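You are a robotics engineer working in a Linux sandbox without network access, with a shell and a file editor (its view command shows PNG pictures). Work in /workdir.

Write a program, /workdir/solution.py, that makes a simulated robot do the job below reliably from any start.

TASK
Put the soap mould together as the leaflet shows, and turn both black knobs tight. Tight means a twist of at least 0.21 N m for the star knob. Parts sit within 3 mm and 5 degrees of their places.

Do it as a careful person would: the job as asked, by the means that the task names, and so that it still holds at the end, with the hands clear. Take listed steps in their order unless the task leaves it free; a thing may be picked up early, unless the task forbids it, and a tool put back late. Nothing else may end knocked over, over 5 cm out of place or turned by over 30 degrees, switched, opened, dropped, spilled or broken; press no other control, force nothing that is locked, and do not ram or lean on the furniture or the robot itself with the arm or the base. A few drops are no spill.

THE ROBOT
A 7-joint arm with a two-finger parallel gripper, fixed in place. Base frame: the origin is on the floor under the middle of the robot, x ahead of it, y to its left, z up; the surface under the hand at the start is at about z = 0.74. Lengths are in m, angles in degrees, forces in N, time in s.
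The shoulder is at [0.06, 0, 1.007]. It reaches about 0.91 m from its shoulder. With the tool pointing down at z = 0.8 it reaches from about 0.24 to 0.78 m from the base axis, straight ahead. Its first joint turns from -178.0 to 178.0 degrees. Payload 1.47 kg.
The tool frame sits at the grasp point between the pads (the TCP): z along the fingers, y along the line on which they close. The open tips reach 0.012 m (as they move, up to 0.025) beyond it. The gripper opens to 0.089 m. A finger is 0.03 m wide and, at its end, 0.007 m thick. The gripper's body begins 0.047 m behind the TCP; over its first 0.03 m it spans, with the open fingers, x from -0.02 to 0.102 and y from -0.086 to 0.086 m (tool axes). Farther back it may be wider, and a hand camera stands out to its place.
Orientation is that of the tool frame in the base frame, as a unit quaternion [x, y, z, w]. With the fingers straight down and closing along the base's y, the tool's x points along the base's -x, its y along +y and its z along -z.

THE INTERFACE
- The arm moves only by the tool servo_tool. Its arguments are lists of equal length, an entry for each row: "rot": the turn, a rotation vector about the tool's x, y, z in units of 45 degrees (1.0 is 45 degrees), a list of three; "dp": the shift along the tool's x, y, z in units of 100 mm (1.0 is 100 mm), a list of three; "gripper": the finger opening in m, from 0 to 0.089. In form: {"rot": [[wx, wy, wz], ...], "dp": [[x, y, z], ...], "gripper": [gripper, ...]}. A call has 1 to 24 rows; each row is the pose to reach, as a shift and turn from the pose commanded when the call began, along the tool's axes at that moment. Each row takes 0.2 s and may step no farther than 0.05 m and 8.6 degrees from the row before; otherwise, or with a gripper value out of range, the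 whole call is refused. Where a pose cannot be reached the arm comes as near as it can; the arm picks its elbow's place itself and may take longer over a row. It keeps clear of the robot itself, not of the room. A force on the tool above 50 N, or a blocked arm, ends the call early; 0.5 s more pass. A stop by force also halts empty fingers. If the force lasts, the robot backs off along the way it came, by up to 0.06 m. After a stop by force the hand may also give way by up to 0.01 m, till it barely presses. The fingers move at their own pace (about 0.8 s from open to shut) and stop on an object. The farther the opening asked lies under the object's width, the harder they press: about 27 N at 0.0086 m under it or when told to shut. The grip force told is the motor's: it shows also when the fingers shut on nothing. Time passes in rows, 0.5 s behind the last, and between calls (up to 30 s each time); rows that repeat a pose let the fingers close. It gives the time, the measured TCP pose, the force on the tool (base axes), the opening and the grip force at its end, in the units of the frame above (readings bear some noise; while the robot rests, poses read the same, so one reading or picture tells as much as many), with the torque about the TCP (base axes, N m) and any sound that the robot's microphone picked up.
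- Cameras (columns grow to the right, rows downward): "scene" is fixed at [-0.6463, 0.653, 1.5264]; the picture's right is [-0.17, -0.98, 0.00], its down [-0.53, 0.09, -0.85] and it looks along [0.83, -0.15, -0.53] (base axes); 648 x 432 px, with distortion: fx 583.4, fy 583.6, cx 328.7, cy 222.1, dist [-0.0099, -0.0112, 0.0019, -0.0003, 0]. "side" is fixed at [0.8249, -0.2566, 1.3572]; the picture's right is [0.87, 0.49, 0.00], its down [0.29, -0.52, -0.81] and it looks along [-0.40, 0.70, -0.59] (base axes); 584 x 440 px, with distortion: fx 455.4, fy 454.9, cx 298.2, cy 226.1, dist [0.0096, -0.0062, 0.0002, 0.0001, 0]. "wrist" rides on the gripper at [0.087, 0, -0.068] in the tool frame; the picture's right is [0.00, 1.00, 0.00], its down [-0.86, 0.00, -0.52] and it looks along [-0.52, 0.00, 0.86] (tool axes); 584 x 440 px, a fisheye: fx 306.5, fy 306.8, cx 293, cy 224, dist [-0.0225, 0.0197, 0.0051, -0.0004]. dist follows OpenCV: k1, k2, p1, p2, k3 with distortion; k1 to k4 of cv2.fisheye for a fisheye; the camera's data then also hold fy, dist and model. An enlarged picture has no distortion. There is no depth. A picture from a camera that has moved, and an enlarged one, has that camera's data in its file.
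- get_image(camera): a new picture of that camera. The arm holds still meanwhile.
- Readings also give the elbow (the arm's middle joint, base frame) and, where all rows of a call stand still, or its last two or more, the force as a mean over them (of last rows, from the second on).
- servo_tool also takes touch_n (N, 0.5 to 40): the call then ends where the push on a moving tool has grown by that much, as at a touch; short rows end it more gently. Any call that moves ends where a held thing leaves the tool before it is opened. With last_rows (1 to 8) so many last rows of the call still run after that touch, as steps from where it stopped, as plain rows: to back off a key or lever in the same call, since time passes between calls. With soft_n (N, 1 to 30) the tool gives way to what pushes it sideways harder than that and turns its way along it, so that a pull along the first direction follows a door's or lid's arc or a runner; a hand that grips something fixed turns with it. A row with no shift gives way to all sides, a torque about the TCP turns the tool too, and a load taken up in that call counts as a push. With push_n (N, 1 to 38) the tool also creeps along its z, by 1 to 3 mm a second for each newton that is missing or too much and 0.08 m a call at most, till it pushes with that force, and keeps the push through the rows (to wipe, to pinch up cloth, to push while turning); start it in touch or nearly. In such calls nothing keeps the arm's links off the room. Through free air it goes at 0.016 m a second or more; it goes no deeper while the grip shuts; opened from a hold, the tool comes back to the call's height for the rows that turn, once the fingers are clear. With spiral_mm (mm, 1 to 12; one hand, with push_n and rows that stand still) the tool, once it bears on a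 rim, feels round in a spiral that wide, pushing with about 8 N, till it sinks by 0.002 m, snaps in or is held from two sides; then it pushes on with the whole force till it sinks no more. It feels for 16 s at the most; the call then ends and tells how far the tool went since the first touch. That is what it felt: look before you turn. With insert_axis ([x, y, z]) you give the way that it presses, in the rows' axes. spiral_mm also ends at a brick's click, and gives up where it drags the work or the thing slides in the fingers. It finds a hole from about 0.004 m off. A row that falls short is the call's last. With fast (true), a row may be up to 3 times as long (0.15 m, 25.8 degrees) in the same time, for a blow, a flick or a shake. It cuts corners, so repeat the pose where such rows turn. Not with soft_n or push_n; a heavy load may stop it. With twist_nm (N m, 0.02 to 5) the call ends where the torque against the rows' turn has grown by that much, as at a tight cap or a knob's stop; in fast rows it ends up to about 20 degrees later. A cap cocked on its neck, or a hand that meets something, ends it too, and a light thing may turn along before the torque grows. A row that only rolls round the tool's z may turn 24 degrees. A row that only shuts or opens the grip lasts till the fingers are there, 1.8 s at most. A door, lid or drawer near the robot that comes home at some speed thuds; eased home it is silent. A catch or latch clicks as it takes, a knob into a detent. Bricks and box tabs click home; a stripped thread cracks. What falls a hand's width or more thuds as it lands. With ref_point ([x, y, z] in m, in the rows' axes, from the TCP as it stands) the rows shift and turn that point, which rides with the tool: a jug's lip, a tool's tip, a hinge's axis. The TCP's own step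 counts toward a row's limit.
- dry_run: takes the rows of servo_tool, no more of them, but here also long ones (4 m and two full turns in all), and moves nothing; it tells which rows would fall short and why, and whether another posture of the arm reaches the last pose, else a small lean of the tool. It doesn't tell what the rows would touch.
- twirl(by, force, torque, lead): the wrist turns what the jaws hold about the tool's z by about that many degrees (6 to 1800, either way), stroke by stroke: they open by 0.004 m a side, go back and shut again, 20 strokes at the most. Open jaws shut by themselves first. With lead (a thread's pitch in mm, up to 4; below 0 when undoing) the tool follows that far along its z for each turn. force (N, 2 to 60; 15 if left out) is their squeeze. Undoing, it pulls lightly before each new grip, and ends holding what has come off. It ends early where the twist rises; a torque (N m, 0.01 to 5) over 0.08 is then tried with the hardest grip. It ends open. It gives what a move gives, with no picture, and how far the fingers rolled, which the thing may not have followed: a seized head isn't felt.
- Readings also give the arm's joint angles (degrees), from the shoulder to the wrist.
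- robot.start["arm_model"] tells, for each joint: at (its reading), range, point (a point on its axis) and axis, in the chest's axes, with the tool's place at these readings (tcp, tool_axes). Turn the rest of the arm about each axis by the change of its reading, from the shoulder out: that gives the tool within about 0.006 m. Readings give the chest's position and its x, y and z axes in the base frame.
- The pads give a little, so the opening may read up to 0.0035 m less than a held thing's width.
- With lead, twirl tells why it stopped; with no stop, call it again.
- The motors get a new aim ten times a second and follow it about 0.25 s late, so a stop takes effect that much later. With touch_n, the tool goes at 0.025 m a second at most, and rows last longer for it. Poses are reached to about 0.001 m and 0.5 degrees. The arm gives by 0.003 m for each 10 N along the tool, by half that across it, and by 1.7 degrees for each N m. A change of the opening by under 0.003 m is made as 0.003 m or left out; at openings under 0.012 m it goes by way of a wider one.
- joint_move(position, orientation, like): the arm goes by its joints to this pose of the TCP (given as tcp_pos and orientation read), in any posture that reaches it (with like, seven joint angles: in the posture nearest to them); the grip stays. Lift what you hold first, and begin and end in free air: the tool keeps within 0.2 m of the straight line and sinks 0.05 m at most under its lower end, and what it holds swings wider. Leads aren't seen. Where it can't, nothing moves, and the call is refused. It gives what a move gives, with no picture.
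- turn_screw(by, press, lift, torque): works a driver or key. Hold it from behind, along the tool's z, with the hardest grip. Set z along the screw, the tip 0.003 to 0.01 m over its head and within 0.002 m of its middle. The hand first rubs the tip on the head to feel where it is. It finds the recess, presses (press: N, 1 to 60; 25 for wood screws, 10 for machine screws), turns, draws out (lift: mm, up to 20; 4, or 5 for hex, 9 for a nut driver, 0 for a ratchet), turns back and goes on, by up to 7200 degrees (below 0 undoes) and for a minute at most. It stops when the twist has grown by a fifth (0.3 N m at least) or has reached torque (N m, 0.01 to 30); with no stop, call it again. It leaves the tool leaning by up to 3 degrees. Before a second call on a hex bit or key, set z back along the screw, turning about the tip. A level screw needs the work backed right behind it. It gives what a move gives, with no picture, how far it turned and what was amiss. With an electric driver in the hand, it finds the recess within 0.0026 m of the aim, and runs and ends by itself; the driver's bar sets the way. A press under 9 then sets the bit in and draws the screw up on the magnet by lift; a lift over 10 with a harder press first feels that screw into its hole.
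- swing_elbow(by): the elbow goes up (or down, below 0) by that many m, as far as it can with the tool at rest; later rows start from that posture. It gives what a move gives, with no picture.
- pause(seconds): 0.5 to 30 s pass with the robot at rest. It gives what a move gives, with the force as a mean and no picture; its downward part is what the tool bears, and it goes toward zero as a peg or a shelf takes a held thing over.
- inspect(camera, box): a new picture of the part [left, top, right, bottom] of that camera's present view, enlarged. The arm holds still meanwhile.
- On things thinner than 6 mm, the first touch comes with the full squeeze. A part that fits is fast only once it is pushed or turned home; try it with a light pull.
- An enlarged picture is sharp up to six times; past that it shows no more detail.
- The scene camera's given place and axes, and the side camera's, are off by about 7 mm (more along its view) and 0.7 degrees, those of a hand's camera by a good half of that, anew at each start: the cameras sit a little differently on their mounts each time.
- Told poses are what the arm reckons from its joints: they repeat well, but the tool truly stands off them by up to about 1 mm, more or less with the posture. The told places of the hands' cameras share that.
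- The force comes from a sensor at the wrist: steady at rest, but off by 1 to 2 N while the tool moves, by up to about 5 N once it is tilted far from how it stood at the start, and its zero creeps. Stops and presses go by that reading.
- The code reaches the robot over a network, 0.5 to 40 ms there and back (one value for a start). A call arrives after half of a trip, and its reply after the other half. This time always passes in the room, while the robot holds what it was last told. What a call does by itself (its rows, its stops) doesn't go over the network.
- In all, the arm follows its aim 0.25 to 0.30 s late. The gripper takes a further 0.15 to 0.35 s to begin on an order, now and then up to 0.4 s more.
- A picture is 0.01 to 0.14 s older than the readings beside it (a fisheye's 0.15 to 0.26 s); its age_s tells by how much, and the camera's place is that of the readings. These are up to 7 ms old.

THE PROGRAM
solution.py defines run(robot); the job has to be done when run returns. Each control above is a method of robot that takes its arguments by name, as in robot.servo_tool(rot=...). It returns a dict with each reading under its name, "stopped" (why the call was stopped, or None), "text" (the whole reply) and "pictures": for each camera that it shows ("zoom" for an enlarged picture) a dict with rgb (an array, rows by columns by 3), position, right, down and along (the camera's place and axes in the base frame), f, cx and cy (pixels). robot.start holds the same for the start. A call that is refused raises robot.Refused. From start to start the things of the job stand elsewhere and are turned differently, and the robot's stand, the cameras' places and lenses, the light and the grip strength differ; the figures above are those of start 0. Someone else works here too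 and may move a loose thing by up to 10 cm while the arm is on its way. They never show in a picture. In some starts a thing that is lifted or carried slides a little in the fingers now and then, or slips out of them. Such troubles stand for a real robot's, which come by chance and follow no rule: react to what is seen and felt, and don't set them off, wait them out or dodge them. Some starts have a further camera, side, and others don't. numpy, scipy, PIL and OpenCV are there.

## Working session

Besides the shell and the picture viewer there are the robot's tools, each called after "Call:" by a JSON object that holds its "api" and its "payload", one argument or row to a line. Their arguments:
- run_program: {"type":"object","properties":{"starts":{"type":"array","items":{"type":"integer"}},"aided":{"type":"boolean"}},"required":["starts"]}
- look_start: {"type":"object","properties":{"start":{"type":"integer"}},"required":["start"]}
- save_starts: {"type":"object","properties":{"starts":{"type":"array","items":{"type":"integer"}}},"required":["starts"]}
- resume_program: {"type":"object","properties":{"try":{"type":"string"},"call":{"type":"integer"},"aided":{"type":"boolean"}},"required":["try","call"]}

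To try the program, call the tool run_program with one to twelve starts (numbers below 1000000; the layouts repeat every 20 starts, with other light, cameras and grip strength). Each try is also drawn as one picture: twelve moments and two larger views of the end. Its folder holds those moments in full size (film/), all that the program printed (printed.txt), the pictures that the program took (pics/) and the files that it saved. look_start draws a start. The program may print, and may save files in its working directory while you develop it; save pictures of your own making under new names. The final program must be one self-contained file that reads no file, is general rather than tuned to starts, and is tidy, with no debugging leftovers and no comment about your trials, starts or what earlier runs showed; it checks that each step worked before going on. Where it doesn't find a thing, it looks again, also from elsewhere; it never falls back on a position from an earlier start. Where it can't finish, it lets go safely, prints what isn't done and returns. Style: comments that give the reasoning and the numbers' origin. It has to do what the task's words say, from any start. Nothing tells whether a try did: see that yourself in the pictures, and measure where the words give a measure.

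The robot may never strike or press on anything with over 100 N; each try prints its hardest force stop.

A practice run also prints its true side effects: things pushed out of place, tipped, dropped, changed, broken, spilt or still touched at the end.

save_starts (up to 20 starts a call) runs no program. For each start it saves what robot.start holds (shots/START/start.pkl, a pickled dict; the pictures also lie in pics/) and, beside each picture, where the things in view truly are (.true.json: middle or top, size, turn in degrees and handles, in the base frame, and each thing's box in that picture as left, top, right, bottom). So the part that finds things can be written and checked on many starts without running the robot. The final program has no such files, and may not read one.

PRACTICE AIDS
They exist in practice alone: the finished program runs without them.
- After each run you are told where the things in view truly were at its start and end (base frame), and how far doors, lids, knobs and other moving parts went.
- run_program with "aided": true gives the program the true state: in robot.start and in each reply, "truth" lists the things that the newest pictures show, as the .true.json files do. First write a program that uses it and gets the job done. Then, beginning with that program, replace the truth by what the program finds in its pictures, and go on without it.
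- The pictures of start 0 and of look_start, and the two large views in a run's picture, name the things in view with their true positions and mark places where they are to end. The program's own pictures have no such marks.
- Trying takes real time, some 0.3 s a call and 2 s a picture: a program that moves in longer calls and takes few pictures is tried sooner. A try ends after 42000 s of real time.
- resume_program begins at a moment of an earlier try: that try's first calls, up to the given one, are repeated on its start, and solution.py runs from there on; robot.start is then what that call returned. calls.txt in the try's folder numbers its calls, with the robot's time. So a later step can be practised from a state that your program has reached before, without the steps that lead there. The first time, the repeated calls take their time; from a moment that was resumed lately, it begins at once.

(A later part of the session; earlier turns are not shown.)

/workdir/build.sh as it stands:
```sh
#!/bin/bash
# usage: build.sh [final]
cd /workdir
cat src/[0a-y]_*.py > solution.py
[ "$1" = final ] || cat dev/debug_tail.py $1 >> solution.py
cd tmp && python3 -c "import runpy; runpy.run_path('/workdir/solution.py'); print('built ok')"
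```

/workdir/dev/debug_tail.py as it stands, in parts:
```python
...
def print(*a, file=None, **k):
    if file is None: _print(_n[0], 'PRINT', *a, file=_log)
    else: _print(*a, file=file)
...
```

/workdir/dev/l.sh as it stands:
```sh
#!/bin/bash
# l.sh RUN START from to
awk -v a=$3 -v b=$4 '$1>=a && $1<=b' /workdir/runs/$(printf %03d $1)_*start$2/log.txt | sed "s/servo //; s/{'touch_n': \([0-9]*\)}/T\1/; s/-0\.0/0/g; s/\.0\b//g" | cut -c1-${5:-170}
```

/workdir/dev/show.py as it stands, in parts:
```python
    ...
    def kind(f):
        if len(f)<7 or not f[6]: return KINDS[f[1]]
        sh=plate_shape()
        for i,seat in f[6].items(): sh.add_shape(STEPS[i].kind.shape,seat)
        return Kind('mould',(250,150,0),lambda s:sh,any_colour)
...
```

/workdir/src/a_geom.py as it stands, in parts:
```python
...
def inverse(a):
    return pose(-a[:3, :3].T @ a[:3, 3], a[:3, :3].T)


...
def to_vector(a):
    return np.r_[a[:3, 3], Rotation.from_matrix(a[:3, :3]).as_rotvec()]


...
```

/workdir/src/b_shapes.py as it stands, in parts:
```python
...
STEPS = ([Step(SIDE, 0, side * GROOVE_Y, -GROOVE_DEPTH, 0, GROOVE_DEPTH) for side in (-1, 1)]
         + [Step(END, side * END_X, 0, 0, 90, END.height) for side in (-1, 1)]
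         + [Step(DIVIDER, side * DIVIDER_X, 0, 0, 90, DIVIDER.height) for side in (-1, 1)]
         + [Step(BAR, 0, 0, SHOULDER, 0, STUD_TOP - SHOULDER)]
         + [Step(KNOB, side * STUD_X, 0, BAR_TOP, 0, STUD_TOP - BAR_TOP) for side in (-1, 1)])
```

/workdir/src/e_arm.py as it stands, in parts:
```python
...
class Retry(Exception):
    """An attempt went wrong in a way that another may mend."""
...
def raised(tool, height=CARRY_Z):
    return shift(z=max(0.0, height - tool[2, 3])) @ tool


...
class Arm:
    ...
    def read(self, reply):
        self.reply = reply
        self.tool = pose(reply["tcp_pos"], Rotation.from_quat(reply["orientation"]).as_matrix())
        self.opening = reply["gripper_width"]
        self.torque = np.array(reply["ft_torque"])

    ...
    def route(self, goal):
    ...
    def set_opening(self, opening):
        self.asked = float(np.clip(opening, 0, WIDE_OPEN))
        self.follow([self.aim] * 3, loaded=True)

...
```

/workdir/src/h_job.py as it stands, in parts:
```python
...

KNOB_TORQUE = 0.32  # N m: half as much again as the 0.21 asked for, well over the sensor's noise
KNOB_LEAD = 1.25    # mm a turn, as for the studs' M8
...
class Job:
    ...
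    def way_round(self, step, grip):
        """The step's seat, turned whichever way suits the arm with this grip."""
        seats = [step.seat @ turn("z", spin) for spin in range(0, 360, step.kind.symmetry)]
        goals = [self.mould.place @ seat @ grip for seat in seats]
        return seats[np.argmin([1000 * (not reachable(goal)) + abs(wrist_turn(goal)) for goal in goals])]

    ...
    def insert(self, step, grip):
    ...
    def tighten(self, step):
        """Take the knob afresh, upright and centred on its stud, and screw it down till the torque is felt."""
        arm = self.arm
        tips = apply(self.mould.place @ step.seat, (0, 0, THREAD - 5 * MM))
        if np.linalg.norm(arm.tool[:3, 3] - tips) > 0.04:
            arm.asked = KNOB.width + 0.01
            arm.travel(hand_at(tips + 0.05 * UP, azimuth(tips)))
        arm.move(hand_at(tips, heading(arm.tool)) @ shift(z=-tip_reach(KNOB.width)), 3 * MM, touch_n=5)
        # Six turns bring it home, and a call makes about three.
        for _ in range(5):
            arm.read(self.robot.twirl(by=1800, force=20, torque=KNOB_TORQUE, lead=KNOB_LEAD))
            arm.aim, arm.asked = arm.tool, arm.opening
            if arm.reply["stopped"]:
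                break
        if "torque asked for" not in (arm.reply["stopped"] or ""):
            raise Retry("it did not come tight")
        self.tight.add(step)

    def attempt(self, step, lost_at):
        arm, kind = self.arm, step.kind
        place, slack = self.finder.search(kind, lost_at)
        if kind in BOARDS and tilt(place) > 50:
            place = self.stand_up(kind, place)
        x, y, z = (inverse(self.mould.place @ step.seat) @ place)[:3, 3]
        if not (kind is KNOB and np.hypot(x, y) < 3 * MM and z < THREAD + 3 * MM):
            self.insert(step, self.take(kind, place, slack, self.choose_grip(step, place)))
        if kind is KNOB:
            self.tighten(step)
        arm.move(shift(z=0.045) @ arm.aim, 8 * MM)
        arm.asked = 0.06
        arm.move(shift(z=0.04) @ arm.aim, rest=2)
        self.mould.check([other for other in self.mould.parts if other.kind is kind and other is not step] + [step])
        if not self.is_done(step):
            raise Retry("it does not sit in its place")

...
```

```bash
cd /workdir && dev/l.sh 16 13 222 250 190; echo; dev/l.sh 16 12 236 246 190
```

```text
222 M take 3  t513 [522.7 136.6 773.1] F [0 0 0.1] Tz0.01 w32.1 g26 j5/-17 
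223 M take 7 T7 t515 [522.9 136.8 798.1] F [0.2 -0.1 -0.4] Tz0.01 w32.1 g26 j5/-17 
225   fit held<take knob 0.98 n100 d [-0.1 0 -0.1 0 -0.3 0] @ [522.7 136.6 779.3] 36
226 M insert 18  t518 [423.9 425.5 925.1] F [0.4 -0.1 -0.1] Tz0 w0 g21 j20/3 !! heard: thud | stopped in row 13: the held thing left the tool; the commanded pose is now the measured one
226 PRINT Trouble with the knob: it slipped out of the fingers.
227 M withdraw 1  t519 [424.1 425.6 924.8] F [0.5 -0.1 -0.1] Tz0 w0 g21 j20/3 
228 M withdraw 3  t521 [424.2 425.6 924.8] F [0.4 -0.1 -0.1] Tz0 w4.1 g0 j20/3 
229 M withdraw 7  t523 [424.3 425.4 965.4] F [0.1 0.1 -0.1] Tz0 w4.1 g0 j21/2 
230   TRUE star knob [456 344 749] -152 0
230   fit track<check mould 0.87 n1208 d [-1.2 -0.1 -0.5 0 0 0] @ [335.8 400.6 756.9] 55.7
230   fit shows_seated<check clamp bar 0.87 n194 d [0.8 0.6 -0.2 -0.2 0.1 0] @ [335.9 401.5 819.1] 55.7
231   fit shows_seated<check knob 0.00 n0 d [0 0 0 0 0 0] @ [272.8 308 835.2] 55.7
232   fit shows_seated<check knob 0.47 n100 d [0.4 -0.1 -0.6 0 0 0.9] @ [399.3 493.3 834.6] 56.6
233 M check 7  t526 [331.1 391.9 948.2] F [0 -0.1 -0.2] Tz0.01 w88.8 g0 j24/-0 
234   fit track<check mould 0.80 n1692 d [0.5 0 -0.1 0 0 0.1] @ [336 401 756.8] 55.8
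235   fit shows_seated<check knob 0.98 n100 d [-0.2 0.4 1 0 0 -21.5] @ [272.7 308.4 836.1] 34.3
236   fit shows_seated<check knob 0.36 n90 d [-0.4 0 -1.1 0 0 -1.9] @ [399 493.2 834] 53.9
237 M check 14  t531 [341.3 392.8 948] F [0.1 -0.1 0] Tz0.01 w88.8 g0 j23/-75 
238   fit track<check mould 0.82 n1655 d [0.4 -0.1 0.2 0 0 0] @ [336.4 401.2 757.1] 55.8
239   fit shows_seated<check knob 0.25 n100 d [0.1 -0.1 0.5 0 0 0.3] @ [399.7 493.7 835.9] 56.1
240 M check 23  t537 [326.4 403.6 948.6] F [0.2 0 -0.2] Tz0.01 w88.8 g0 j25/77 
241   fit track<check mould 0.84 n1638 d [-0.2 0.8 0 0 0 0] @ [335.6 401.5 757] 55.8
242   fit shows_seated<check knob 0.27 n100 d [0.1 0.1 0.6 0 0 -0.5] @ [398.7 494.1 836] 55.3
243 M check 18  t542 [335.1 391.3 948.8] F [0.2 -0.1 -0.2] Tz0.01 w88.8 g0 j23/-33 
244   fit track<check mould 0.76 n1707 d [-0.1 -0.5 0.1 0 0 -0.1] @ [335.9 401.1 757.2] 55.7
245   fit shows_seated<check knob 0.43 n100 d [-0.1 0.1 -0.3 0 0 -1.8] @ [399 493.4 835.3] 53.9
246 M search_at<search 12  t547 [379.3 372.5 1049.6] F [0.1 0.1 0] Tz0 w88.8 g0 j22/-6 
247   find hints<search_at knob 0.71 n100[456.3 344.5 752.2]-1/1 0.67 n100[623.3 262.2 750.9]41/2 0.65 n100[653.7 214.6 753.4]40/1
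247   find hints<search_at knob 0.80 n100[453.4 348.8 770.3]-1/1 0.75 n100[214.8 606.2 765.3]41/3 0.61 n100[614.5 268.3 765.8]42/1
247   find hints<search_at knob 0.77 n100[274.2 310.4 840.4]35/0 0.70 n100[649.3 186.7 840.6]37/3 0.62 n100[259.8 564.2 840.3]7/1
247   find hints<search_at knob 0.69 n100[634 213.4 821.3]41/4 0.60 n100[609 256.6 821.3]44/0 0.59 n100[573.9 231.6 821.3]35/0
248   fit search_at<search knob 0.98 n100 d [2.5 -4.3 -21.5 1.3 0.8 -1.1] @ [456.1 344.1 748.9] -2.1
249 M take 16  t552 [455.5 344.5 827] F [0.5 0.1 -0.4] Tz0.01 w56 g0 j21/51 

236 M  6  t688 [358.7 353.6 906.2] F [-0.3 0.1 0.8] Tz0.01 w46.1 g0 j17/99 
237 M  5  t690 [358.3 353.5 946.1] F [-0.2 0.2 0.6] Tz0 w60 g0 j17/98 
238   TRUE star knob [358 355 836] -12 0
238   fit track<check mould 0.82 n984 d [0.2 -0.4 -0.9 0 0 0] @ [457.6 305.7 757.6] 153.9
239   fit shows_seated<check knob 0.00 n0 d [0 0 0 0 0 0] @ [558.2 256.8 836.1] 153.9
240   fit shows_seated<check knob 0.98 n100 d [0 0.5 0.4 -0.1 0 -15.7] @ [356.9 355 836.1] 138.2
241 M check 17  t696 [450.3 300 948.6] F [-0.1 0.2 0.5] Tz0 w88.7 g0 j12/0 
242   fit track<check mould 0.85 n1768 d [0.8 0.5 -0.2 0 0 0] @ [456.7 305.6 757.4] 153.9
243   fit shows_seated<check knob 0.80 n100 d [-0.4 0.4 2.7 -0.1 0 -11.3] @ [557.5 256.2 838.7] 142.5
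244 M check 14  t699 [459.8 296.6 949.4] F [-0.1 -0.3 0.3] Tz0 w88.7 g0 j14/-75 
245   fit track<check mould 0.84 n1822 d [-0.7 0.3 -0.2 0 0 0] @ [457.2 305.1 757.2] 153.9
246   fit shows_seated<check knob 0.95 n80 d [0 0.7 1.6 0 0.1 -9.8] @ [557.6 255.7 837.4] 144.1
246 PRINT The mould is together and both knobs are tight.
```

```bash
cd /workdir && tail -8 runs/016_start0/calls.txt | cut -c1-160 && cat > solution.py <<'E'
import numpy as np
def run(robot):
    r = robot.servo_tool(rot=[[0,0,0]]*4, dp=[[0,0,0]]*4, gripper=[0]*4)
    print('grip', r['gripper_width'], r['ft_torque'], r['joint angles'][6])
    for k in range(8):
        r = robot.servo_tool(rot=[[0,0,1.0/45]]*4, dp=[[0,0,0]]*4, gripper=[0]*4)
        print('tighten', k+1, r['ft_torque'][2], r['joint angles'][6], r['gripper_width'])
        if abs(r['ft_torque'][2]) > 0.33: break
    for k in range(16):
        r = robot.servo_tool(rot=[[0,0,-1.5/45]]*4, dp=[[0,0,0]]*4, gripper=[0]*4)
        print('undo', k+1, r['ft_torque'][2], r['joint angles'][6], r['gripper_width'])
E
```

```text
241 596.4 s twirl
242 661.1 s twirl
243 696.3 s twirl
244 698.1 s servo_tool
245 699.5 s servo_tool
246 699.5 s get_image
247 699.6 s inspect
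248 699.7 s inspect
```

Call:
{"api": "resume_program", "payload": {
  "try": "016_start0",
  "call": 243
}}

```text
start 0: the program ran to its end; ended at 726 s after 21 calls; force stops 0; side effects: mould knob0 is still touched; picture: runs/017_start0/film.png
truly, at the start (base frame, m): soap mould plate middle [0.4, 0.4, 0.789], turned 126.0 degrees; mould side board middle [0.143, 0.705, 0.775], turned 49.0 degrees; mould end board middle [0.644, 0.305, 0.772], turned 53.0 degrees; mould divider middle [0.689, 0.271, 0.772], turned 53.0 degrees; mould side board middle [0.196, 0.659, 0.775], turned 49.0 degrees; mould end board middle [0.734, 0.238, 0.772], turned 53.0 degrees; mould divider middle [0.779, 0.205, 0.772], turned 53.0 degrees; wooden clamp bar middle [0.19, 0.56, 0.759], turned 53.0 degrees; star knob middle [0.594, 0.18, 0.754], turned -37.0 degrees; star knob middle [0.675, 0.12, 0.754], turned -37.0 degrees; second soap mould tray middle [0.682, 0.214, 0.749], turned -37.0 degrees
truly, at the end (base frame, m): soap mould plate middle [0.399, 0.4, 0.789], turned 126.0 degrees; mould side board middle [0.436, 0.427, 0.782], turned 126.0 degrees; mould end board middle [0.35, 0.467, 0.785], turned 36.0 degrees; mould divider middle [0.383, 0.422, 0.785], turned 36.0 degrees; mould side board middle [0.363, 0.374, 0.782], turned 126.0 degrees; mould end board middle [0.449, 0.334, 0.785], turned 36.0 degrees; mould divider middle [0.416, 0.378, 0.785], turned 36.0 degrees; wooden clamp bar middle [0.399, 0.4, 0.82], turned 126.0 degrees; star knob middle [0.333, 0.49, 0.836], turned 35.0 degrees; star knob middle [0.466, 0.31, 0.836], turned 21.0 degrees; first soap mould tray middle [0.199, 0.656, 0.749], turned -41.0 degrees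; soap mould leaflet middle [0.675, 0.649, 0.873], turned -47.0 degrees
truly, parts that move: gift box lid turns from 0 (shut) to 115 (open) degrees: 110 at the start, 110 to 110 on the way, 110 at the end
grip 0.0304 [0.1, 0.17, 0.17] 16.6
tighten 1 0.25 17.1 0.0304
tighten 2 0.22 17.9 0.0307
tighten 3 0.29 18.7 0.0307
tighten 4 0.5 19.6 0.0307
undo 1 -0.28 19.4 0.0307
undo 2 -0.33 18.3 0.0307
undo 3 -0.17 16.7 0.0307
undo 4 -0.18 15.5 0.0307
undo 5 -0.23 14.1 0.0307
undo 6 -0.14 12.4 0.0307
undo 7 -0.02 11.1 0.0307
undo 8 -0.17 9.4 0.0307
undo 9 -0.35 8.1 0.0307
undo 10 -0.34 6.8 0.0307
undo 11 -0.3 5.0 0.0307
undo 12 -0.02 3.6 0.0307
undo 13 -0.14 2.5 0.0307
undo 14 -0.05 1.0 0.0307
undo 15 -0.18 -0.4 0.0307
undo 16 -0.11 -1.6 0.0307
```

```bash
cd /workdir && cat > solution.py <<'E'
import numpy as np
def yaw(robot):
    r = robot.get_image(camera='wrist'); T = r['truth']
    return [(t['yaw'], t['centre'][2]) for t in (T['things'] if isinstance(T, dict) else T) if 'knob' in t['name'] and t['centre'][0] < 0.4]
def run(robot):
    for tq in (0.1, 0.15, 0.21, 0.32, 0.32, 0.45, 0.6):
        r = robot.twirl(by=1800, force=20, torque=tq, lead=1.25)
        print(tq, yaw(robot), [l for l in r['text'].split('\n') if l.split(':')[0] in ('fingers rolled', 'stopped', 'heard', 'strokes')])
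E
```

```text
(no output)
```

Call:
{"api": "resume_program", "payload": {
  "try": "016_start0",
  "call": 242,
  "aided": true
}}

```text
start 0: the program ran to its end; ended at 842 s after 14 calls; force stops 0; side effects: none; picture: runs/018_start0/film.png
truly, at the start (base frame, m): soap mould plate middle [0.4, 0.4, 0.789], turned 126.0 degrees; mould side board middle [0.143, 0.705, 0.775], turned 49.0 degrees; mould end board middle [0.644, 0.305, 0.772], turned 53.0 degrees; mould divider middle [0.689, 0.271, 0.772], turned 53.0 degrees; mould side board middle [0.196, 0.659, 0.775], turned 49.0 degrees; mould end board middle [0.734, 0.238, 0.772], turned 53.0 degrees; mould divider middle [0.779, 0.205, 0.772], turned 53.0 degrees; wooden clamp bar middle [0.19, 0.56, 0.759], turned 53.0 degrees; star knob middle [0.594, 0.18, 0.754], turned -37.0 degrees; star knob middle [0.675, 0.12, 0.754], turned -37.0 degrees; second soap mould tray middle [0.682, 0.214, 0.749], turned -37.0 degrees
truly, at the end (base frame, m): soap mould plate middle [0.399, 0.4, 0.789], turned 126.0 degrees; mould side board middle [0.436, 0.427, 0.782], turned 126.0 degrees; mould end board middle [0.35, 0.467, 0.785], turned 36.0 degrees; mould divider middle [0.383, 0.422, 0.785], turned 36.0 degrees; mould side board middle [0.363, 0.374, 0.782], turned 126.0 degrees; mould end board middle [0.449, 0.334, 0.785], turned 36.0 degrees; mould divider middle [0.416, 0.378, 0.785], turned 36.0 degrees; wooden clamp bar middle [0.399, 0.4, 0.82], turned 126.0 degrees; star knob middle [0.333, 0.49, 0.836], turned 10.0 degrees; star knob middle [0.466, 0.31, 0.836], turned 21.0 degrees; first soap mould tray middle [0.199, 0.656, 0.749], turned -41.0 degrees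; soap mould leaflet middle [0.675, 0.649, 0.873], turned -47.0 degrees
truly, parts that move: gift box lid turns from 0 (shut) to 115 (open) degrees: 110 at the start, 110 to 110 on the way, 110 at the end
0.1 [(29.0, 0.836)] ['fingers rolled: 172.0', 'strokes: 4', 'stopped: the twist at the wrist rose to the torque asked for']
0.15 [(23.0, 0.836)] ['fingers rolled: 1.0', 'strokes: 2', 'stopped: the twist at the wrist rose to the torque asked for']
0.21 [(19.0, 0.836)] ['fingers rolled: 0.0', 'strokes: 2', 'stopped: the twist at the wrist rose to the torque asked for']
0.32 [(18.0, 0.836)] ['fingers rolled: 1.0', 'strokes: 2', 'stopped: the twist at the wrist rose to the torque asked for']
0.32 [(15.0, 0.836)] ['fingers rolled: 0.0', 'strokes: 2', 'stopped: the twist at the wrist rose to the torque asked for']
0.45 [(12.0, 0.836)] ['fingers rolled: 153.0', 'strokes: 6', 'stopped: the twist at the wrist rose to the torque asked for']
0.6 [(10.0, 0.836)] ['fingers rolled: 417.0', 'strokes: 7', 'stopped: the twist at the wrist rose to the torque asked for']
```

```bash
cd /workdir && cat > solution.py <<'E'
import numpy as np
def yaw(robot):
    r = robot.get_image(camera='wrist'); T = r['truth']
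    return [t['yaw'] for t in (T['things'] if isinstance(T, dict) else T) if 'knob' in t['name'] and t['centre'][0] < 0.4]
def run(robot):
    print(yaw(robot))
    r = robot.servo_tool(rot=[[0,0,0]]*4, dp=[[0,0,0]]*4, gripper=[0]*4)
    print(yaw(robot))
    for sign, n in ((-1, 7), (1, 8)):
        for k in range(n):
            T = []
            for i in range(10):
                r = robot.servo_tool(rot=[[0,0,sign*0.4/45]], dp=[[0,0,0]], gripper=[0]); T.append(r['ft_torque'][2])
            print(sign, yaw(robot), round(float(np.mean(T)), 2), round(float(np.std(T)), 2), r['wrist_force'])
E
```

```text
(no output)
```

Call:
{"api": "resume_program", "payload": {
  "try": "016_start0",
  "call": 243,
  "aided": true
}}

```text
start 0: the program ran to its end; ended at 816 s after 168 calls; force stops 0; side effects: mould knob0 is still touched; picture: runs/019_start0/film.png
truly, at the start (base frame, m): soap mould plate middle [0.4, 0.4, 0.789], turned 126.0 degrees; mould side board middle [0.143, 0.705, 0.775], turned 49.0 degrees; mould end board middle [0.644, 0.305, 0.772], turned 53.0 degrees; mould divider middle [0.689, 0.271, 0.772], turned 53.0 degrees; mould side board middle [0.196, 0.659, 0.775], turned 49.0 degrees; mould end board middle [0.734, 0.238, 0.772], turned 53.0 degrees; mould divider middle [0.779, 0.205, 0.772], turned 53.0 degrees; wooden clamp bar middle [0.19, 0.56, 0.759], turned 53.0 degrees; star knob middle [0.594, 0.18, 0.754], turned -37.0 degrees; star knob middle [0.675, 0.12, 0.754], turned -37.0 degrees; second soap mould tray middle [0.682, 0.214, 0.749], turned -37.0 degrees
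truly, at the end (base frame, m): soap mould plate middle [0.399, 0.4, 0.789], turned 126.0 degrees; mould side board middle [0.436, 0.427, 0.782], turned 126.0 degrees; mould end board middle [0.35, 0.467, 0.785], turned 36.0 degrees; mould divider middle [0.383, 0.422, 0.785], turned 36.0 degrees; mould side board middle [0.363, 0.374, 0.782], turned 126.0 degrees; mould end board middle [0.449, 0.334, 0.785], turned 36.0 degrees; mould divider middle [0.416, 0.378, 0.785], turned 36.0 degrees; wooden clamp bar middle [0.399, 0.4, 0.82], turned 126.0 degrees; star knob middle [0.333, 0.49, 0.836], turned 17.0 degrees; star knob middle [0.466, 0.31, 0.836], turned 21.0 degrees; first soap mould tray middle [0.199, 0.656, 0.749], turned -41.0 degrees; soap mould leaflet middle [0.675, 0.649, 0.873], turned -47.0 degrees
[17.0]
[17.0]
-1 [19.0] -0.33 0.15 [-0.6, 0.3, 0.4]
-1 [22.0] -0.29 0.12 [0.4, 0.1, 0.3]
-1 [26.0] -0.21 0.13 [0.8, -0.3, 0.2]
-1 [30.0] -0.07 0.1 [0.6, -0.1, 0.1]
-1 [35.0] -0.1 0.11 [0.0, 0.9, 0.1]
-1 [39.0] -0.0 0.08 [0.0, -0.9, 0.6]
-1 [43.0] -0.06 0.04 [1.1, 1.4, 0.1]
1 [40.0] 0.02 0.04 [0.5, -0.5, 0.9]
1 [36.0] 0.08 0.07 [-0.2, 0.8, 0.2]
1 [32.0] 0.11 0.09 [-0.4, 0.0, 0.4]
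1 [29.0] 0.09 0.16 [-0.1, 0.4, 0.6]
1 [26.0] 0.17 0.11 [0.2, 0.0, 0.3]
1 [23.0] 0.25 0.11 [-0.4, 0.1, 0.4]
1 [19.0] 0.27 0.1 [-0.7, -0.4, 0.5]
1 [17.0] 0.4 0.08 [0.6, -0.9, 0.5]
```

```bash
cd /workdir && cat dev/ed.py && python3 - <<'E'
import sys; sys.path.insert(0,'dev')
p='/workdir/src/h_job.py'; s=open(p).read()
old=s[s.index("        # Six turns bring it home"):s.index("    def attempt(self")]
new='''        # Six turns bring it home, and a call makes about three. The torque reading scatters by
        # 0.1 N m, so it has to be reached in two calls running.
        reached = 0
        for _ in range(7):
            arm.read(self.robot.twirl(by=1800, force=20, torque=KNOB_TORQUE, lead=KNOB_LEAD))
            arm.aim, arm.asked = arm.tool, arm.opening
            stop = arm.reply["stopped"]
            if stop and "torque asked for" not in stop:
                break
            reached = reached + 1 if stop else 0
            if reached == 2:
                self.tight.add(step)
                return
        raise Retry("it did not come tight")

'''
s=s.replace(old,new).replace("KNOB_TORQUE = 0.32  # N m: half as much again as the 0.21 asked for, well over the sensor's noise","KNOB_TORQUE = 0.32  # N m: half as much again as the 0.21 asked for")
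open(p,'w').write(s)
E
cat > dev/drop_tail.py <<'E'

# dev: let go of one part while it is carried, to practise the recovery
import zlib as _z
_plan = {}
_WHICH = [0, 1, 2, 3, 4, 5]
_insert0 = Job.insert
def _insert(self, step, grip):
    if not _plan:
        rng = np.random.default_rng(_z.crc32(self.robot.start['pictures']['wrist']['rgb'].tobytes()))
        _plan.update(step=int(rng.choice(_WHICH)), at=round(rng.uniform(0.25, 0.6), 2), done=False)
    if STEPS.index(step) == _plan['step'] and not _plan['done']:
        _plan['done'] = True
        arm = self.arm
        path = arm.route(raised(self.mould.place @ self.way_round(step, grip) @ grip))
        k = max(2, int(_plan['at'] * len(path))); part = path[:k + 4][:24]
        rows = np.array([to_vector(inverse(arm.aim) @ goal) for goal in part])
        w = arm.opening + 0.03
        arm.read(self.robot.servo_tool(rot=(rows[:, 3:] / (np.pi / 4)).tolist(), dp=(10 * rows[:, :3]).tolist(), gripper=[0.0 if i < k else w for i in range(len(part))]))
        arm.aim = arm.tool
        print('NOTE drop', step.kind.name, _plan)
        arm.set_opening(0)
    _insert0(self, step, grip)
Job.insert = _insert
_left0 = Job.left_to_do
Job.left_to_do = lambda self: [s for s in _left0(self) if not _plan or STEPS.index(s) <= _plan['step'] + (_plan['step'] in (0, 2, 4, 7))]
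E
./build.sh dev/drop_tail.py
```

```text
def sub(p,*pairs):
    s=open(p).read()
    for a,b in zip(pairs[::2],pairs[1::2]):
        assert s.count(a)==1,(p,a,s.count(a))
        s=s.replace(a,b)
    open(p,'w').write(s)
def cut(p,a,b,new):
    s=open(p).read(); i=s.index(a); j=s.index(b,i) if b else len(s)
    open(p,'w').write(s[:i]+new+s[j:])
built ok
```

Call:
{"api": "run_program", "payload": {
  "starts": [2,4,6,7,8,9,14,15,16,17],
  "aided": true
}}

```text
start 2: the program ran to its end; ended at 318 s after 196 calls; force stops 0; side effects: none; picture: runs/020_start2/film.png
truly, at the start (base frame, m): soap mould plate middle [0.352, 0.515, 0.789], turned -44.0 degrees; mould side board middle [0.078, 0.752, 0.775], turned 48.0 degrees; mould end board middle [0.505, 0.356, 0.772], turned 43.0 degrees; mould divider middle [0.543, 0.315, 0.772], turned 43.0 degrees; mould side board middle [0.13, 0.705, 0.775], turned 48.0 degrees; mould end board middle [0.581, 0.274, 0.772], turned 43.0 degrees; mould divider middle [0.619, 0.233, 0.772], turned 43.0 degrees; wooden clamp bar middle [0.186, 0.655, 0.759], turned 48.0 degrees; star knob middle [0.434, 0.241, 0.754], turned -47.0 degrees; star knob middle [0.502, 0.168, 0.754], turned -47.0 degrees; second soap mould tray middle [0.526, 0.259, 0.749], turned -47.0 degrees; soap mould leaflet middle [0.594, 0.697, 0.873], turned -52.0 degrees
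truly, at the end (base frame, m): soap mould plate middle [0.352, 0.515, 0.789], turned -44.0 degrees; mould side board middle [0.384, 0.547, 0.782], turned 136.0 degrees; mould end board middle [0.411, 0.457, 0.786], turned 46.0 degrees; mould divider middle [0.543, 0.315, 0.772], turned 43.0 degrees; mould side board middle [0.321, 0.482, 0.782], turned 136.0 degrees; mould end board middle [0.293, 0.572, 0.786], turned 46.0 degrees; mould divider middle [0.62, 0.233, 0.772], turned 43.0 degrees; wooden clamp bar middle [0.186, 0.655, 0.759], turned 48.0 degrees; star knob middle [0.434, 0.241, 0.754], turned -47.0 degrees; star knob middle [0.502, 0.168, 0.754], turned -47.0 degrees; first soap mould tray middle [0.134, 0.702, 0.749], turned -42.0 degrees; soap mould leaflet middle [0.594, 0.697, 0.873], turned -52.0 degrees; second soap mould tray middle [0.526, 0.259, 0.749], turned -47.0 degrees

start 4: the program ran to its end; ended at 491 s after 281 calls; force stops 0; side effects: none; picture: runs/020_start4/film.png
truly, at the start (base frame, m): soap mould plate middle [0.441, 0.36, 0.789], turned -153.0 degrees; mould side board middle [0.141, 0.586, 0.775], turned 54.0 degrees; mould end board middle [0.619, 0.185, 0.772], turned 34.0 degrees; mould divider middle [0.65, 0.138, 0.772], turned 34.0 degrees; mould side board middle [0.198, 0.545, 0.775], turned 54.0 degrees; mould end board middle [0.681, 0.091, 0.772], turned 34.0 degrees; mould divider middle [0.712, 0.045, 0.772], turned 34.0 degrees; wooden clamp bar middle [0.253, 0.44, 0.759], turned -121.0 degrees; star knob middle [0.53, 0.083, 0.754], turned -56.0 degrees; star knob middle [0.585, 0.0, 0.754], turned -56.0 degrees; first soap mould tray middle [0.202, 0.542, 0.749],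 turned -36.0 degrees
truly, at the end (base frame, m): soap mould plate middle [0.441, 0.36, 0.789], turned -153.0 degrees; mould side board middle [0.463, 0.321, 0.782], turned 27.0 degrees; mould end board middle [0.516, 0.4, 0.785], turned 117.0 degrees; mould divider middle [0.417, 0.348, 0.785], turned 117.0 degrees; mould side board middle [0.421, 0.401, 0.782], turned 27.0 degrees; mould end board middle [0.368, 0.323, 0.785], turned 117.0 degrees; mould divider middle [0.467, 0.373, 0.785], turned 118.0 degrees; wooden clamp bar middle [0.253, 0.44, 0.759], turned -121.0 degrees; star knob middle [0.53, 0.083, 0.754], turned -56.0 degrees; star knob middle [0.586, 0.0, 0.754], turned -56.0 degrees; soap mould leaflet middle [0.683, 0.537, 0.873], turned -36.0 degrees; first soap mould tray middle [0.202, 0.542, 0.749], turned -36.0 degrees; second soap mould tray middle [0.624, 0.086, 0.749], turned -56.0 degrees
truly, parts that move: gift box lid turns from 0 (shut) to 115 (open) degrees: 110 at the start, 110 to 110 on the way, 110 at the end

start 6: the program ran to its end; ended at 820 s after 452 calls; force stops 0; side effects: none; picture: runs/020_start6/film.png
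truly, at the start (base frame, m): soap mould plate middle [0.504, 0.382, 0.789], turned 16.0 degrees; mould side board middle [0.239, 0.673, 0.775], turned 32.0 degrees; mould end board middle [0.703, 0.221, 0.772], turned 49.0 degrees; mould divider middle [0.745, 0.184, 0.772], turned 49.0 degrees; mould side board middle [0.276, 0.614, 0.775], turned 32.0 degrees; mould end board middle [0.787, 0.147, 0.772], turned 49.0 degrees; mould divider middle [0.83, 0.111, 0.772], turned 49.0 degrees; wooden clamp bar middle [0.315, 0.55, 0.759], turned 32.0 degrees; star knob middle [0.644, 0.1, 0.754], turned -41.0 degrees; star knob middle [0.719, 0.034, 0.754], turned -41.0 degrees; second soap mould tray middle [0.734, 0.127, 0.749], turned -41.0 degrees
truly, at the end (base frame, m): soap mould plate middle [0.504, 0.382, 0.789], turned 16.0 degrees; mould side board middle [0.516, 0.339, 0.782], turned 16.0 degrees; mould end board middle [0.546, 0.235, 0.767], turned 70.0 degrees; mould divider middle [0.742, 0.185, 0.772], turned 49.0 degrees; mould side board middle [0.492, 0.425, 0.782], turned 16.0 degrees; mould end board middle [0.424, 0.36, 0.786], turned 106.0 degrees; mould divider middle [0.827, 0.112, 0.772], turned 49.0 degrees; wooden clamp bar middle [0.315, 0.55, 0.759], turned 32.0 degrees; star knob middle [0.641, 0.101, 0.754], turned -41.0 degrees; star knob middle [0.717, 0.035, 0.754], turned -41.0 degrees; soap mould leaflet middle [0.77, 0.521, 0.873], turned -47.0 degrees; first soap mould tray middle [0.278, 0.61, 0.749], turned -58.0 degrees; second soap mould tray middle [0.731, 0.129, 0.749], turned -41.0 degrees

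start 7: the program ran to its end; ended at 1243 s after 669 calls; force stops 0; side effects: none; picture: runs/020_start7/film.png
truly, at the start (base frame, m): soap mould plate middle [0.32, 0.399, 0.789], turned -95.0 degrees; mould side board middle [0.073, 0.729, 0.775], turned 36.0 degrees; mould end board middle [0.495, 0.249, 0.772], turned 45.0 degrees; mould divider middle [0.534, 0.21, 0.772], turned 45.0 degrees; mould side board middle [0.114, 0.673, 0.775], turned 36.0 degrees; mould end board middle [0.574, 0.17, 0.772], turned 45.0 degrees; mould divider middle [0.614, 0.131, 0.772], turned 45.0 degrees; wooden clamp bar middle [0.115, 0.569, 0.759], turned 28.0 degrees; star knob middle [0.428, 0.133, 0.754], turned -45.0 degrees; star knob middle [0.499, 0.062, 0.754], turned -45.0 degrees; second soap mould tray middle [0.52, 0.154, 0.749], turned -45.0 degrees
truly, at the end (base frame, m): soap mould plate middle [0.32, 0.399, 0.789], turned -95.0 degrees; mould side board middle [0.275, 0.403, 0.782], turned 85.0 degrees; mould end board middle [0.313, 0.317, 0.785], turned -5.0 degrees; mould divider middle [0.519, 0.144, 0.772], turned -31.0 degrees; mould side board middle [0.365, 0.395, 0.782], turned 85.0 degrees; mould end board middle [0.327, 0.482, 0.785], turned -5.0 degrees; mould divider middle [0.318, 0.372, 0.785], turned -5.0 degrees; wooden clamp bar middle [0.115, 0.569, 0.759], turned 28.0 degrees; star knob middle [0.428, 0.133, 0.754], turned -45.0 degrees; star knob middle [0.499, 0.062, 0.754], turned -45.0 degrees; soap mould leaflet middle [0.62, 0.523, 0.873], turned -37.0 degrees; second soap mould tray middle [0.52, 0.154, 0.749], turned -45.0 degrees; first soap mould tray middle [0.117, 0.669, 0.749], turned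 -54.0 degrees
truly, parts that move: gift box lid turns from 0 (shut) to 115 (open) degrees: 110 at the start, 110 to 110 on the way, 110 at the end

start 8: the program ran to its end; ended at 355 s after 204 calls; force stops 0; side effects: none; picture: runs/020_start8/film.png
truly, at the start (base frame, m): soap mould plate middle [0.506, 0.037, 0.789], turned -7.0 degrees; mould side board middle [0.515, 0.375, 0.775], turned 2.0 degrees; mould end board middle [0.493, -0.243, 0.772], turned 19.0 degrees; mould divider middle [0.511, -0.296, 0.772], turned 19.0 degrees; mould side board middle [0.518, 0.305, 0.775], turned 2.0 degrees; mould end board middle [0.529, -0.349, 0.772], turned 19.0 degrees; mould divider middle [0.548, -0.402, 0.772], turned 19.0 degrees; wooden clamp bar middle [0.485, 0.183, 0.759], turned -169.0 degrees; star knob middle [0.381, -0.319, 0.754], turned -71.0 degrees; star knob middle [0.414, -0.413, 0.754], turned -71.0 degrees; second soap mould tray middle [0.473, -0.34, 0.749], turned -71.0 degrees; yellow t-shirt middle [0.46, -0.686, 0.775], its own corners (two of the hem, then the upper outer ends) [[0.455, -0.767, 0.742], [0.437, -0.691, 0.741], [0.558, -0.67, 0.741], [0.387, -0.747, 0.743]], the middle of its top edge [0.513, -0.594, 0.742], 17% lying open
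truly, at the end (base frame, m): soap mould plate middle [0.506, 0.037, 0.789], turned -7.0 degrees; mould side board middle [0.5, -0.007, 0.782], turned -6.0 degrees; mould end board middle [0.588, 0.028, 0.785], turned 83.0 degrees; mould divider middle [0.511, -0.296, 0.772], turned 19.0 degrees; mould side board middle [0.51, 0.082, 0.782], turned -6.0 degrees; mould end board middle [0.423, 0.047, 0.785], turned 84.0 degrees; mould divider middle [0.548, -0.402, 0.772], turned 19.0 degrees; wooden clamp bar middle [0.485, 0.183, 0.759], turned -169.0 degrees; star knob middle [0.381, -0.319, 0.754], turned -71.0 degrees; star knob middle [0.414, -0.413, 0.754], turned -71.0 degrees; first soap mould tray middle [0.518, 0.3, 0.749], turned -88.0 degrees; soap mould leaflet middle [0.813, 0.025, 0.873], turned -91.0 degrees; second soap mould tray middle [0.473, -0.34, 0.749], turned -71.0 degrees
truly, parts that move: gift box lid turns from 0 (shut) to 115 (open) degrees: 110 at the start, 110 to 110 on the way, 110 at the end

start 9: the program ran to its end; ended at 180 s after 106 calls; force stops 0; side effects: none; picture: runs/020_start9/film.png
truly, at the start (base frame, m): soap mould plate middle [0.404, 0.264, 0.789], turned 0.0 degrees; mould side board middle [0.183, 0.615, 0.775], turned 37.0 degrees; mould end board middle [0.622, 0.151, 0.772], turned 52.0 degrees; mould divider middle [0.666, 0.117, 0.772], turned 52.0 degrees; mould side board middle [0.225, 0.559, 0.775], turned 37.0 degrees; mould end board middle [0.71, 0.083, 0.772], turned 52.0 degrees; mould divider middle [0.755, 0.049, 0.772], turned 52.0 degrees; wooden clamp bar middle [0.27, 0.499, 0.759], turned 37.0 degrees; star knob middle [0.57, 0.027, 0.754], turned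 -38.0 degrees; star knob middle [0.649, -0.034, 0.754], turned -38.0 degrees; soap mould leaflet middle [0.723, 0.463, 0.873], turned -35.0 degrees; second soap mould tray middle [0.658, 0.06, 0.749], turned -38.0 degrees; first soap mould tray middle [0.228, 0.555, 0.749], turned -53.0 degrees
truly, at the end (base frame, m): soap mould plate middle [0.404, 0.264, 0.789], turned 0.0 degrees; mould side board middle [0.405, 0.22, 0.782], turned 0.0 degrees; mould end board middle [0.622, 0.151, 0.772], turned 52.0 degrees; mould divider middle [0.666, 0.117, 0.772], turned 52.0 degrees; mould side board middle [0.404, 0.31, 0.782], turned 0.0 degrees; mould end board middle [0.71, 0.083, 0.772], turned 52.0 degrees; mould divider middle [0.755, 0.049, 0.772], turned 52.0 degrees; wooden clamp bar middle [0.27, 0.499, 0.759], turned 37.0 degrees; star knob middle [0.57, 0.027, 0.754], turned -38.0 degrees; star knob middle [0.649, -0.034, 0.754], turned -38.0 degrees; first soap mould tray middle [0.228, 0.555, 0.749], turned -53.0 degrees; soap mould leaflet middle [0.723, 0.463, 0.873], turned -35.0 degrees; second soap mould tray middle [0.658, 0.06, 0.749], turned -38.0 degrees

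start 14: the program ran to its end; ended at 90 s after 56 calls; force stops 0; side effects: none; picture: runs/020_start14/film.png
truly, at the start (base frame, m): soap mould plate middle [0.372, 0.318, 0.789], turned 58.0 degrees; mould side board middle [0.146, 0.62, 0.775], turned 41.0 degrees; mould end board middle [0.641, 0.204, 0.772], turned 42.0 degrees; mould divider middle [0.678, 0.162, 0.772], turned 42.0 degrees; mould side board middle [0.193, 0.568, 0.775], turned 41.0 degrees; mould end board middle [0.716, 0.12, 0.772], turned 42.0 degrees; mould divider middle [0.753, 0.078, 0.772], turned 42.0 degrees; wooden clamp bar middle [0.196, 0.449, 0.759], turned -156.0 degrees; star knob middle [0.567, 0.092, 0.754], turned -48.0 degrees; star knob middle [0.634, 0.017, 0.754], turned -48.0 degrees; first soap mould tray middle [0.196, 0.564, 0.749], turned -49.0 degrees
truly, at the end (base frame, m): soap mould plate middle [0.372, 0.318, 0.789], turned 58.0 degrees; mould side board middle [0.41, 0.295, 0.782], turned 58.0 degrees; mould end board middle [0.641, 0.204, 0.772], turned 42.0 degrees; mould divider middle [0.678, 0.162, 0.772], turned 42.0 degrees; mould side board middle [0.289, 0.402, 0.77], turned 47.0 degrees; mould end board middle [0.716, 0.12, 0.772], turned 42.0 degrees; mould divider middle [0.753, 0.078, 0.772], turned 42.0 degrees; wooden clamp bar middle [0.196, 0.449, 0.759], turned -156.0 degrees; star knob middle [0.567, 0.092, 0.754], turned -48.0 degrees; star knob middle [0.634, 0.017, 0.754], turned -48.0 degrees; first soap mould tray middle [0.196, 0.564, 0.749], turned -49.0 degrees; soap mould leaflet middle [0.664, 0.568, 0.873], turned -27.0 degrees

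start 15: the program ran to its end; ended at 380 s after 206 calls; force stops 0; side effects: none; picture: runs/020_start15/film.png
truly, at the start (base frame, m): soap mould plate middle [0.392, 0.405, 0.789], turned 18.0 degrees; mould side board middle [0.132, 0.733, 0.775], turned 44.0 degrees; mould end board middle [0.599, 0.257, 0.772], turned 57.0 degrees; mould divider middle [0.646, 0.226, 0.772], turned 57.0 degrees; mould side board middle [0.181, 0.683, 0.775], turned 44.0 degrees; mould end board middle [0.693, 0.196, 0.772], turned 57.0 degrees; mould divider middle [0.74, 0.165, 0.772], turned 57.0 degrees; wooden clamp bar middle [0.104, 0.659, 0.757], turned 43.0 degrees; star knob middle [0.558, 0.129, 0.754], turned -33.0 degrees; star knob middle [0.642, 0.074, 0.754], turned -33.0 degrees; first soap mould tray middle [0.184, 0.679, 0.749], turned -46.0 degrees
truly, at the end (base frame, m): soap mould plate middle [0.392, 0.405, 0.789], turned 18.0 degrees; mould side board middle [0.378, 0.448, 0.782], turned 18.0 degrees; mould end board middle [0.599, 0.257, 0.772], turned 57.0 degrees; mould divider middle [0.646, 0.226, 0.772], turned 57.0 degrees; mould side board middle [0.407, 0.363, 0.782], turned 18.0 degrees; mould end board middle [0.693, 0.196, 0.772], turned 57.0 degrees; mould divider middle [0.74, 0.165, 0.772], turned 57.0 degrees; wooden clamp bar middle [0.104, 0.659, 0.757], turned 43.0 degrees; star knob middle [0.558, 0.129, 0.754], turned -33.0 degrees; star knob middle [0.642, 0.074, 0.754], turned -33.0 degrees; soap mould leaflet middle [0.7, 0.579, 0.873], turned -54.0 degrees; second soap mould tray middle [0.644, 0.169, 0.749], turned -33.0 degrees; first soap mould tray middle [0.184, 0.679, 0.749], turned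 -46.0 degrees
truly, parts that move: gift box lid turns from 0 (shut) to 115 (open) degrees: 110 at the start, 110 to 110 on the way, 110 at the end

start 16: the program ran to its end; ended at 148 s after 82 calls; force stops 0; side effects: none; picture: runs/020_start16/film.png
truly, at the start (base frame, m): soap mould plate middle [0.491, 0.103, 0.789], turned 98.0 degrees; mould side board middle [0.495, 0.503, 0.775], turned -2.0 degrees; mould end board middle [0.497, -0.098, 0.772], turned 10.0 degrees; mould divider middle [0.507, -0.154, 0.772], turned 10.0 degrees; mould side board middle [0.493, 0.433, 0.775], turned -2.0 degrees; mould end board middle [0.516, -0.209, 0.772], turned 10.0 degrees; mould divider middle [0.526, -0.264, 0.772], turned 10.0 degrees; wooden clamp bar middle [0.527, 0.315, 0.759], turned 2.0 degrees; star knob middle [0.375, -0.155, 0.754], turned -80.0 degrees; star knob middle [0.392, -0.254, 0.754], turned -80.0 degrees; second soap mould tray middle [0.462, -0.191, 0.749], turned -80.0 degrees; yellow t-shirt middle [0.46, -0.586, 0.775], its own corners (two of the hem, then the upper outer ends) [[0.455, -0.667, 0.742], [0.437, -0.591, 0.741], [0.558, -0.57, 0.741], [0.387, -0.647, 0.743]], the middle of its top edge [0.512, -0.494, 0.742], 17% lying open
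truly, at the end (base frame, m): soap mould plate middle [0.491, 0.103, 0.789], turned 98.0 degrees; mould side board middle [0.446, 0.097, 0.782], turned 98.0 degrees; mould end board middle [0.497, -0.098, 0.772], turned 10.0 degrees; mould divider middle [0.507, -0.154, 0.772], turned 10.0 degrees; mould side board middle [0.493, 0.377, 0.756], turned 2.0 degrees; mould end board middle [0.516, -0.209, 0.772], turned 10.0 degrees; mould divider middle [0.526, -0.264, 0.772], turned 10.0 degrees; wooden clamp bar middle [0.526, 0.327, 0.759], turned 2.0 degrees; star knob middle [0.375, -0.155, 0.754], turned -80.0 degrees; star knob middle [0.392, -0.254, 0.754], turned -80.0 degrees; second soap mould tray middle [0.462, -0.191, 0.749], turned -80.0 degrees; soap mould leaflet middle [0.828, 0.097, 0.873], turned -97.0 degrees; first soap mould tray middle [0.493, 0.428, 0.749], turned -92.0 degrees
truly, parts that move: gift box lid turns from 0 (shut) to 115 (open) degrees: 110 at the start, 110 to 110 on the way, 110 at the end

start 17: the program ran to its end; ended at 919 s after 462 calls; force stops 0; side effects: none; picture: runs/020_start17/film.png
truly, at the start (base frame, m): soap mould plate middle [0.387, -0.056, 0.789], turned -89.0 degrees; mould side board middle [0.409, 0.336, 0.775], turned 4.0 degrees; mould end board middle [0.486, -0.312, 0.772], turned -4.0 degrees; mould divider middle [0.482, -0.368, 0.772], turned -4.0 degrees; mould side board middle [0.413, 0.266, 0.775], turned 4.0 degrees; mould end board middle [0.479, -0.424, 0.772], turned -4.0 degrees; mould divider middle [0.475, -0.479, 0.772], turned -4.0 degrees; wooden clamp bar middle [0.421, 0.173, 0.759], turned 30.0 degrees; star knob middle [0.354, -0.338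, 0.754], turned -94.0 degrees; star knob middle [0.348, -0.438, 0.754], turned -94.0 degrees; first soap mould tray middle [0.413, 0.261, 0.749], turned -86.0 degrees
truly, at the end (base frame, m): soap mould plate middle [0.387, -0.056, 0.789], turned -89.0 degrees; mould side board middle [0.433, -0.056, 0.782], turned -89.0 degrees; mould end board middle [0.388, -0.139, 0.785], turned -1.0 degrees; mould divider middle [0.494, -0.131, 0.742], turned -90.0 degrees; mould side board middle [0.343, -0.056, 0.782], turned -89.0 degrees; mould end board middle [0.386, 0.027, 0.785], turned 0.0 degrees; mould divider middle [0.475, -0.478, 0.772], turned -4.0 degrees; wooden clamp bar middle [0.421, 0.173, 0.759], turned 30.0 degrees; star knob middle [0.354, -0.337, 0.754], turned -94.0 degrees; star knob middle [0.348, -0.437, 0.754], turned -94.0 degrees; soap mould leaflet middle [0.748, -0.053, 0.873], turned -91.0 degrees; first soap mould tray middle [0.413, 0.261, 0.749], turned -86.0 degrees; second soap mould tray middle [0.431, -0.392, 0.749], turned -94.0 degrees
```

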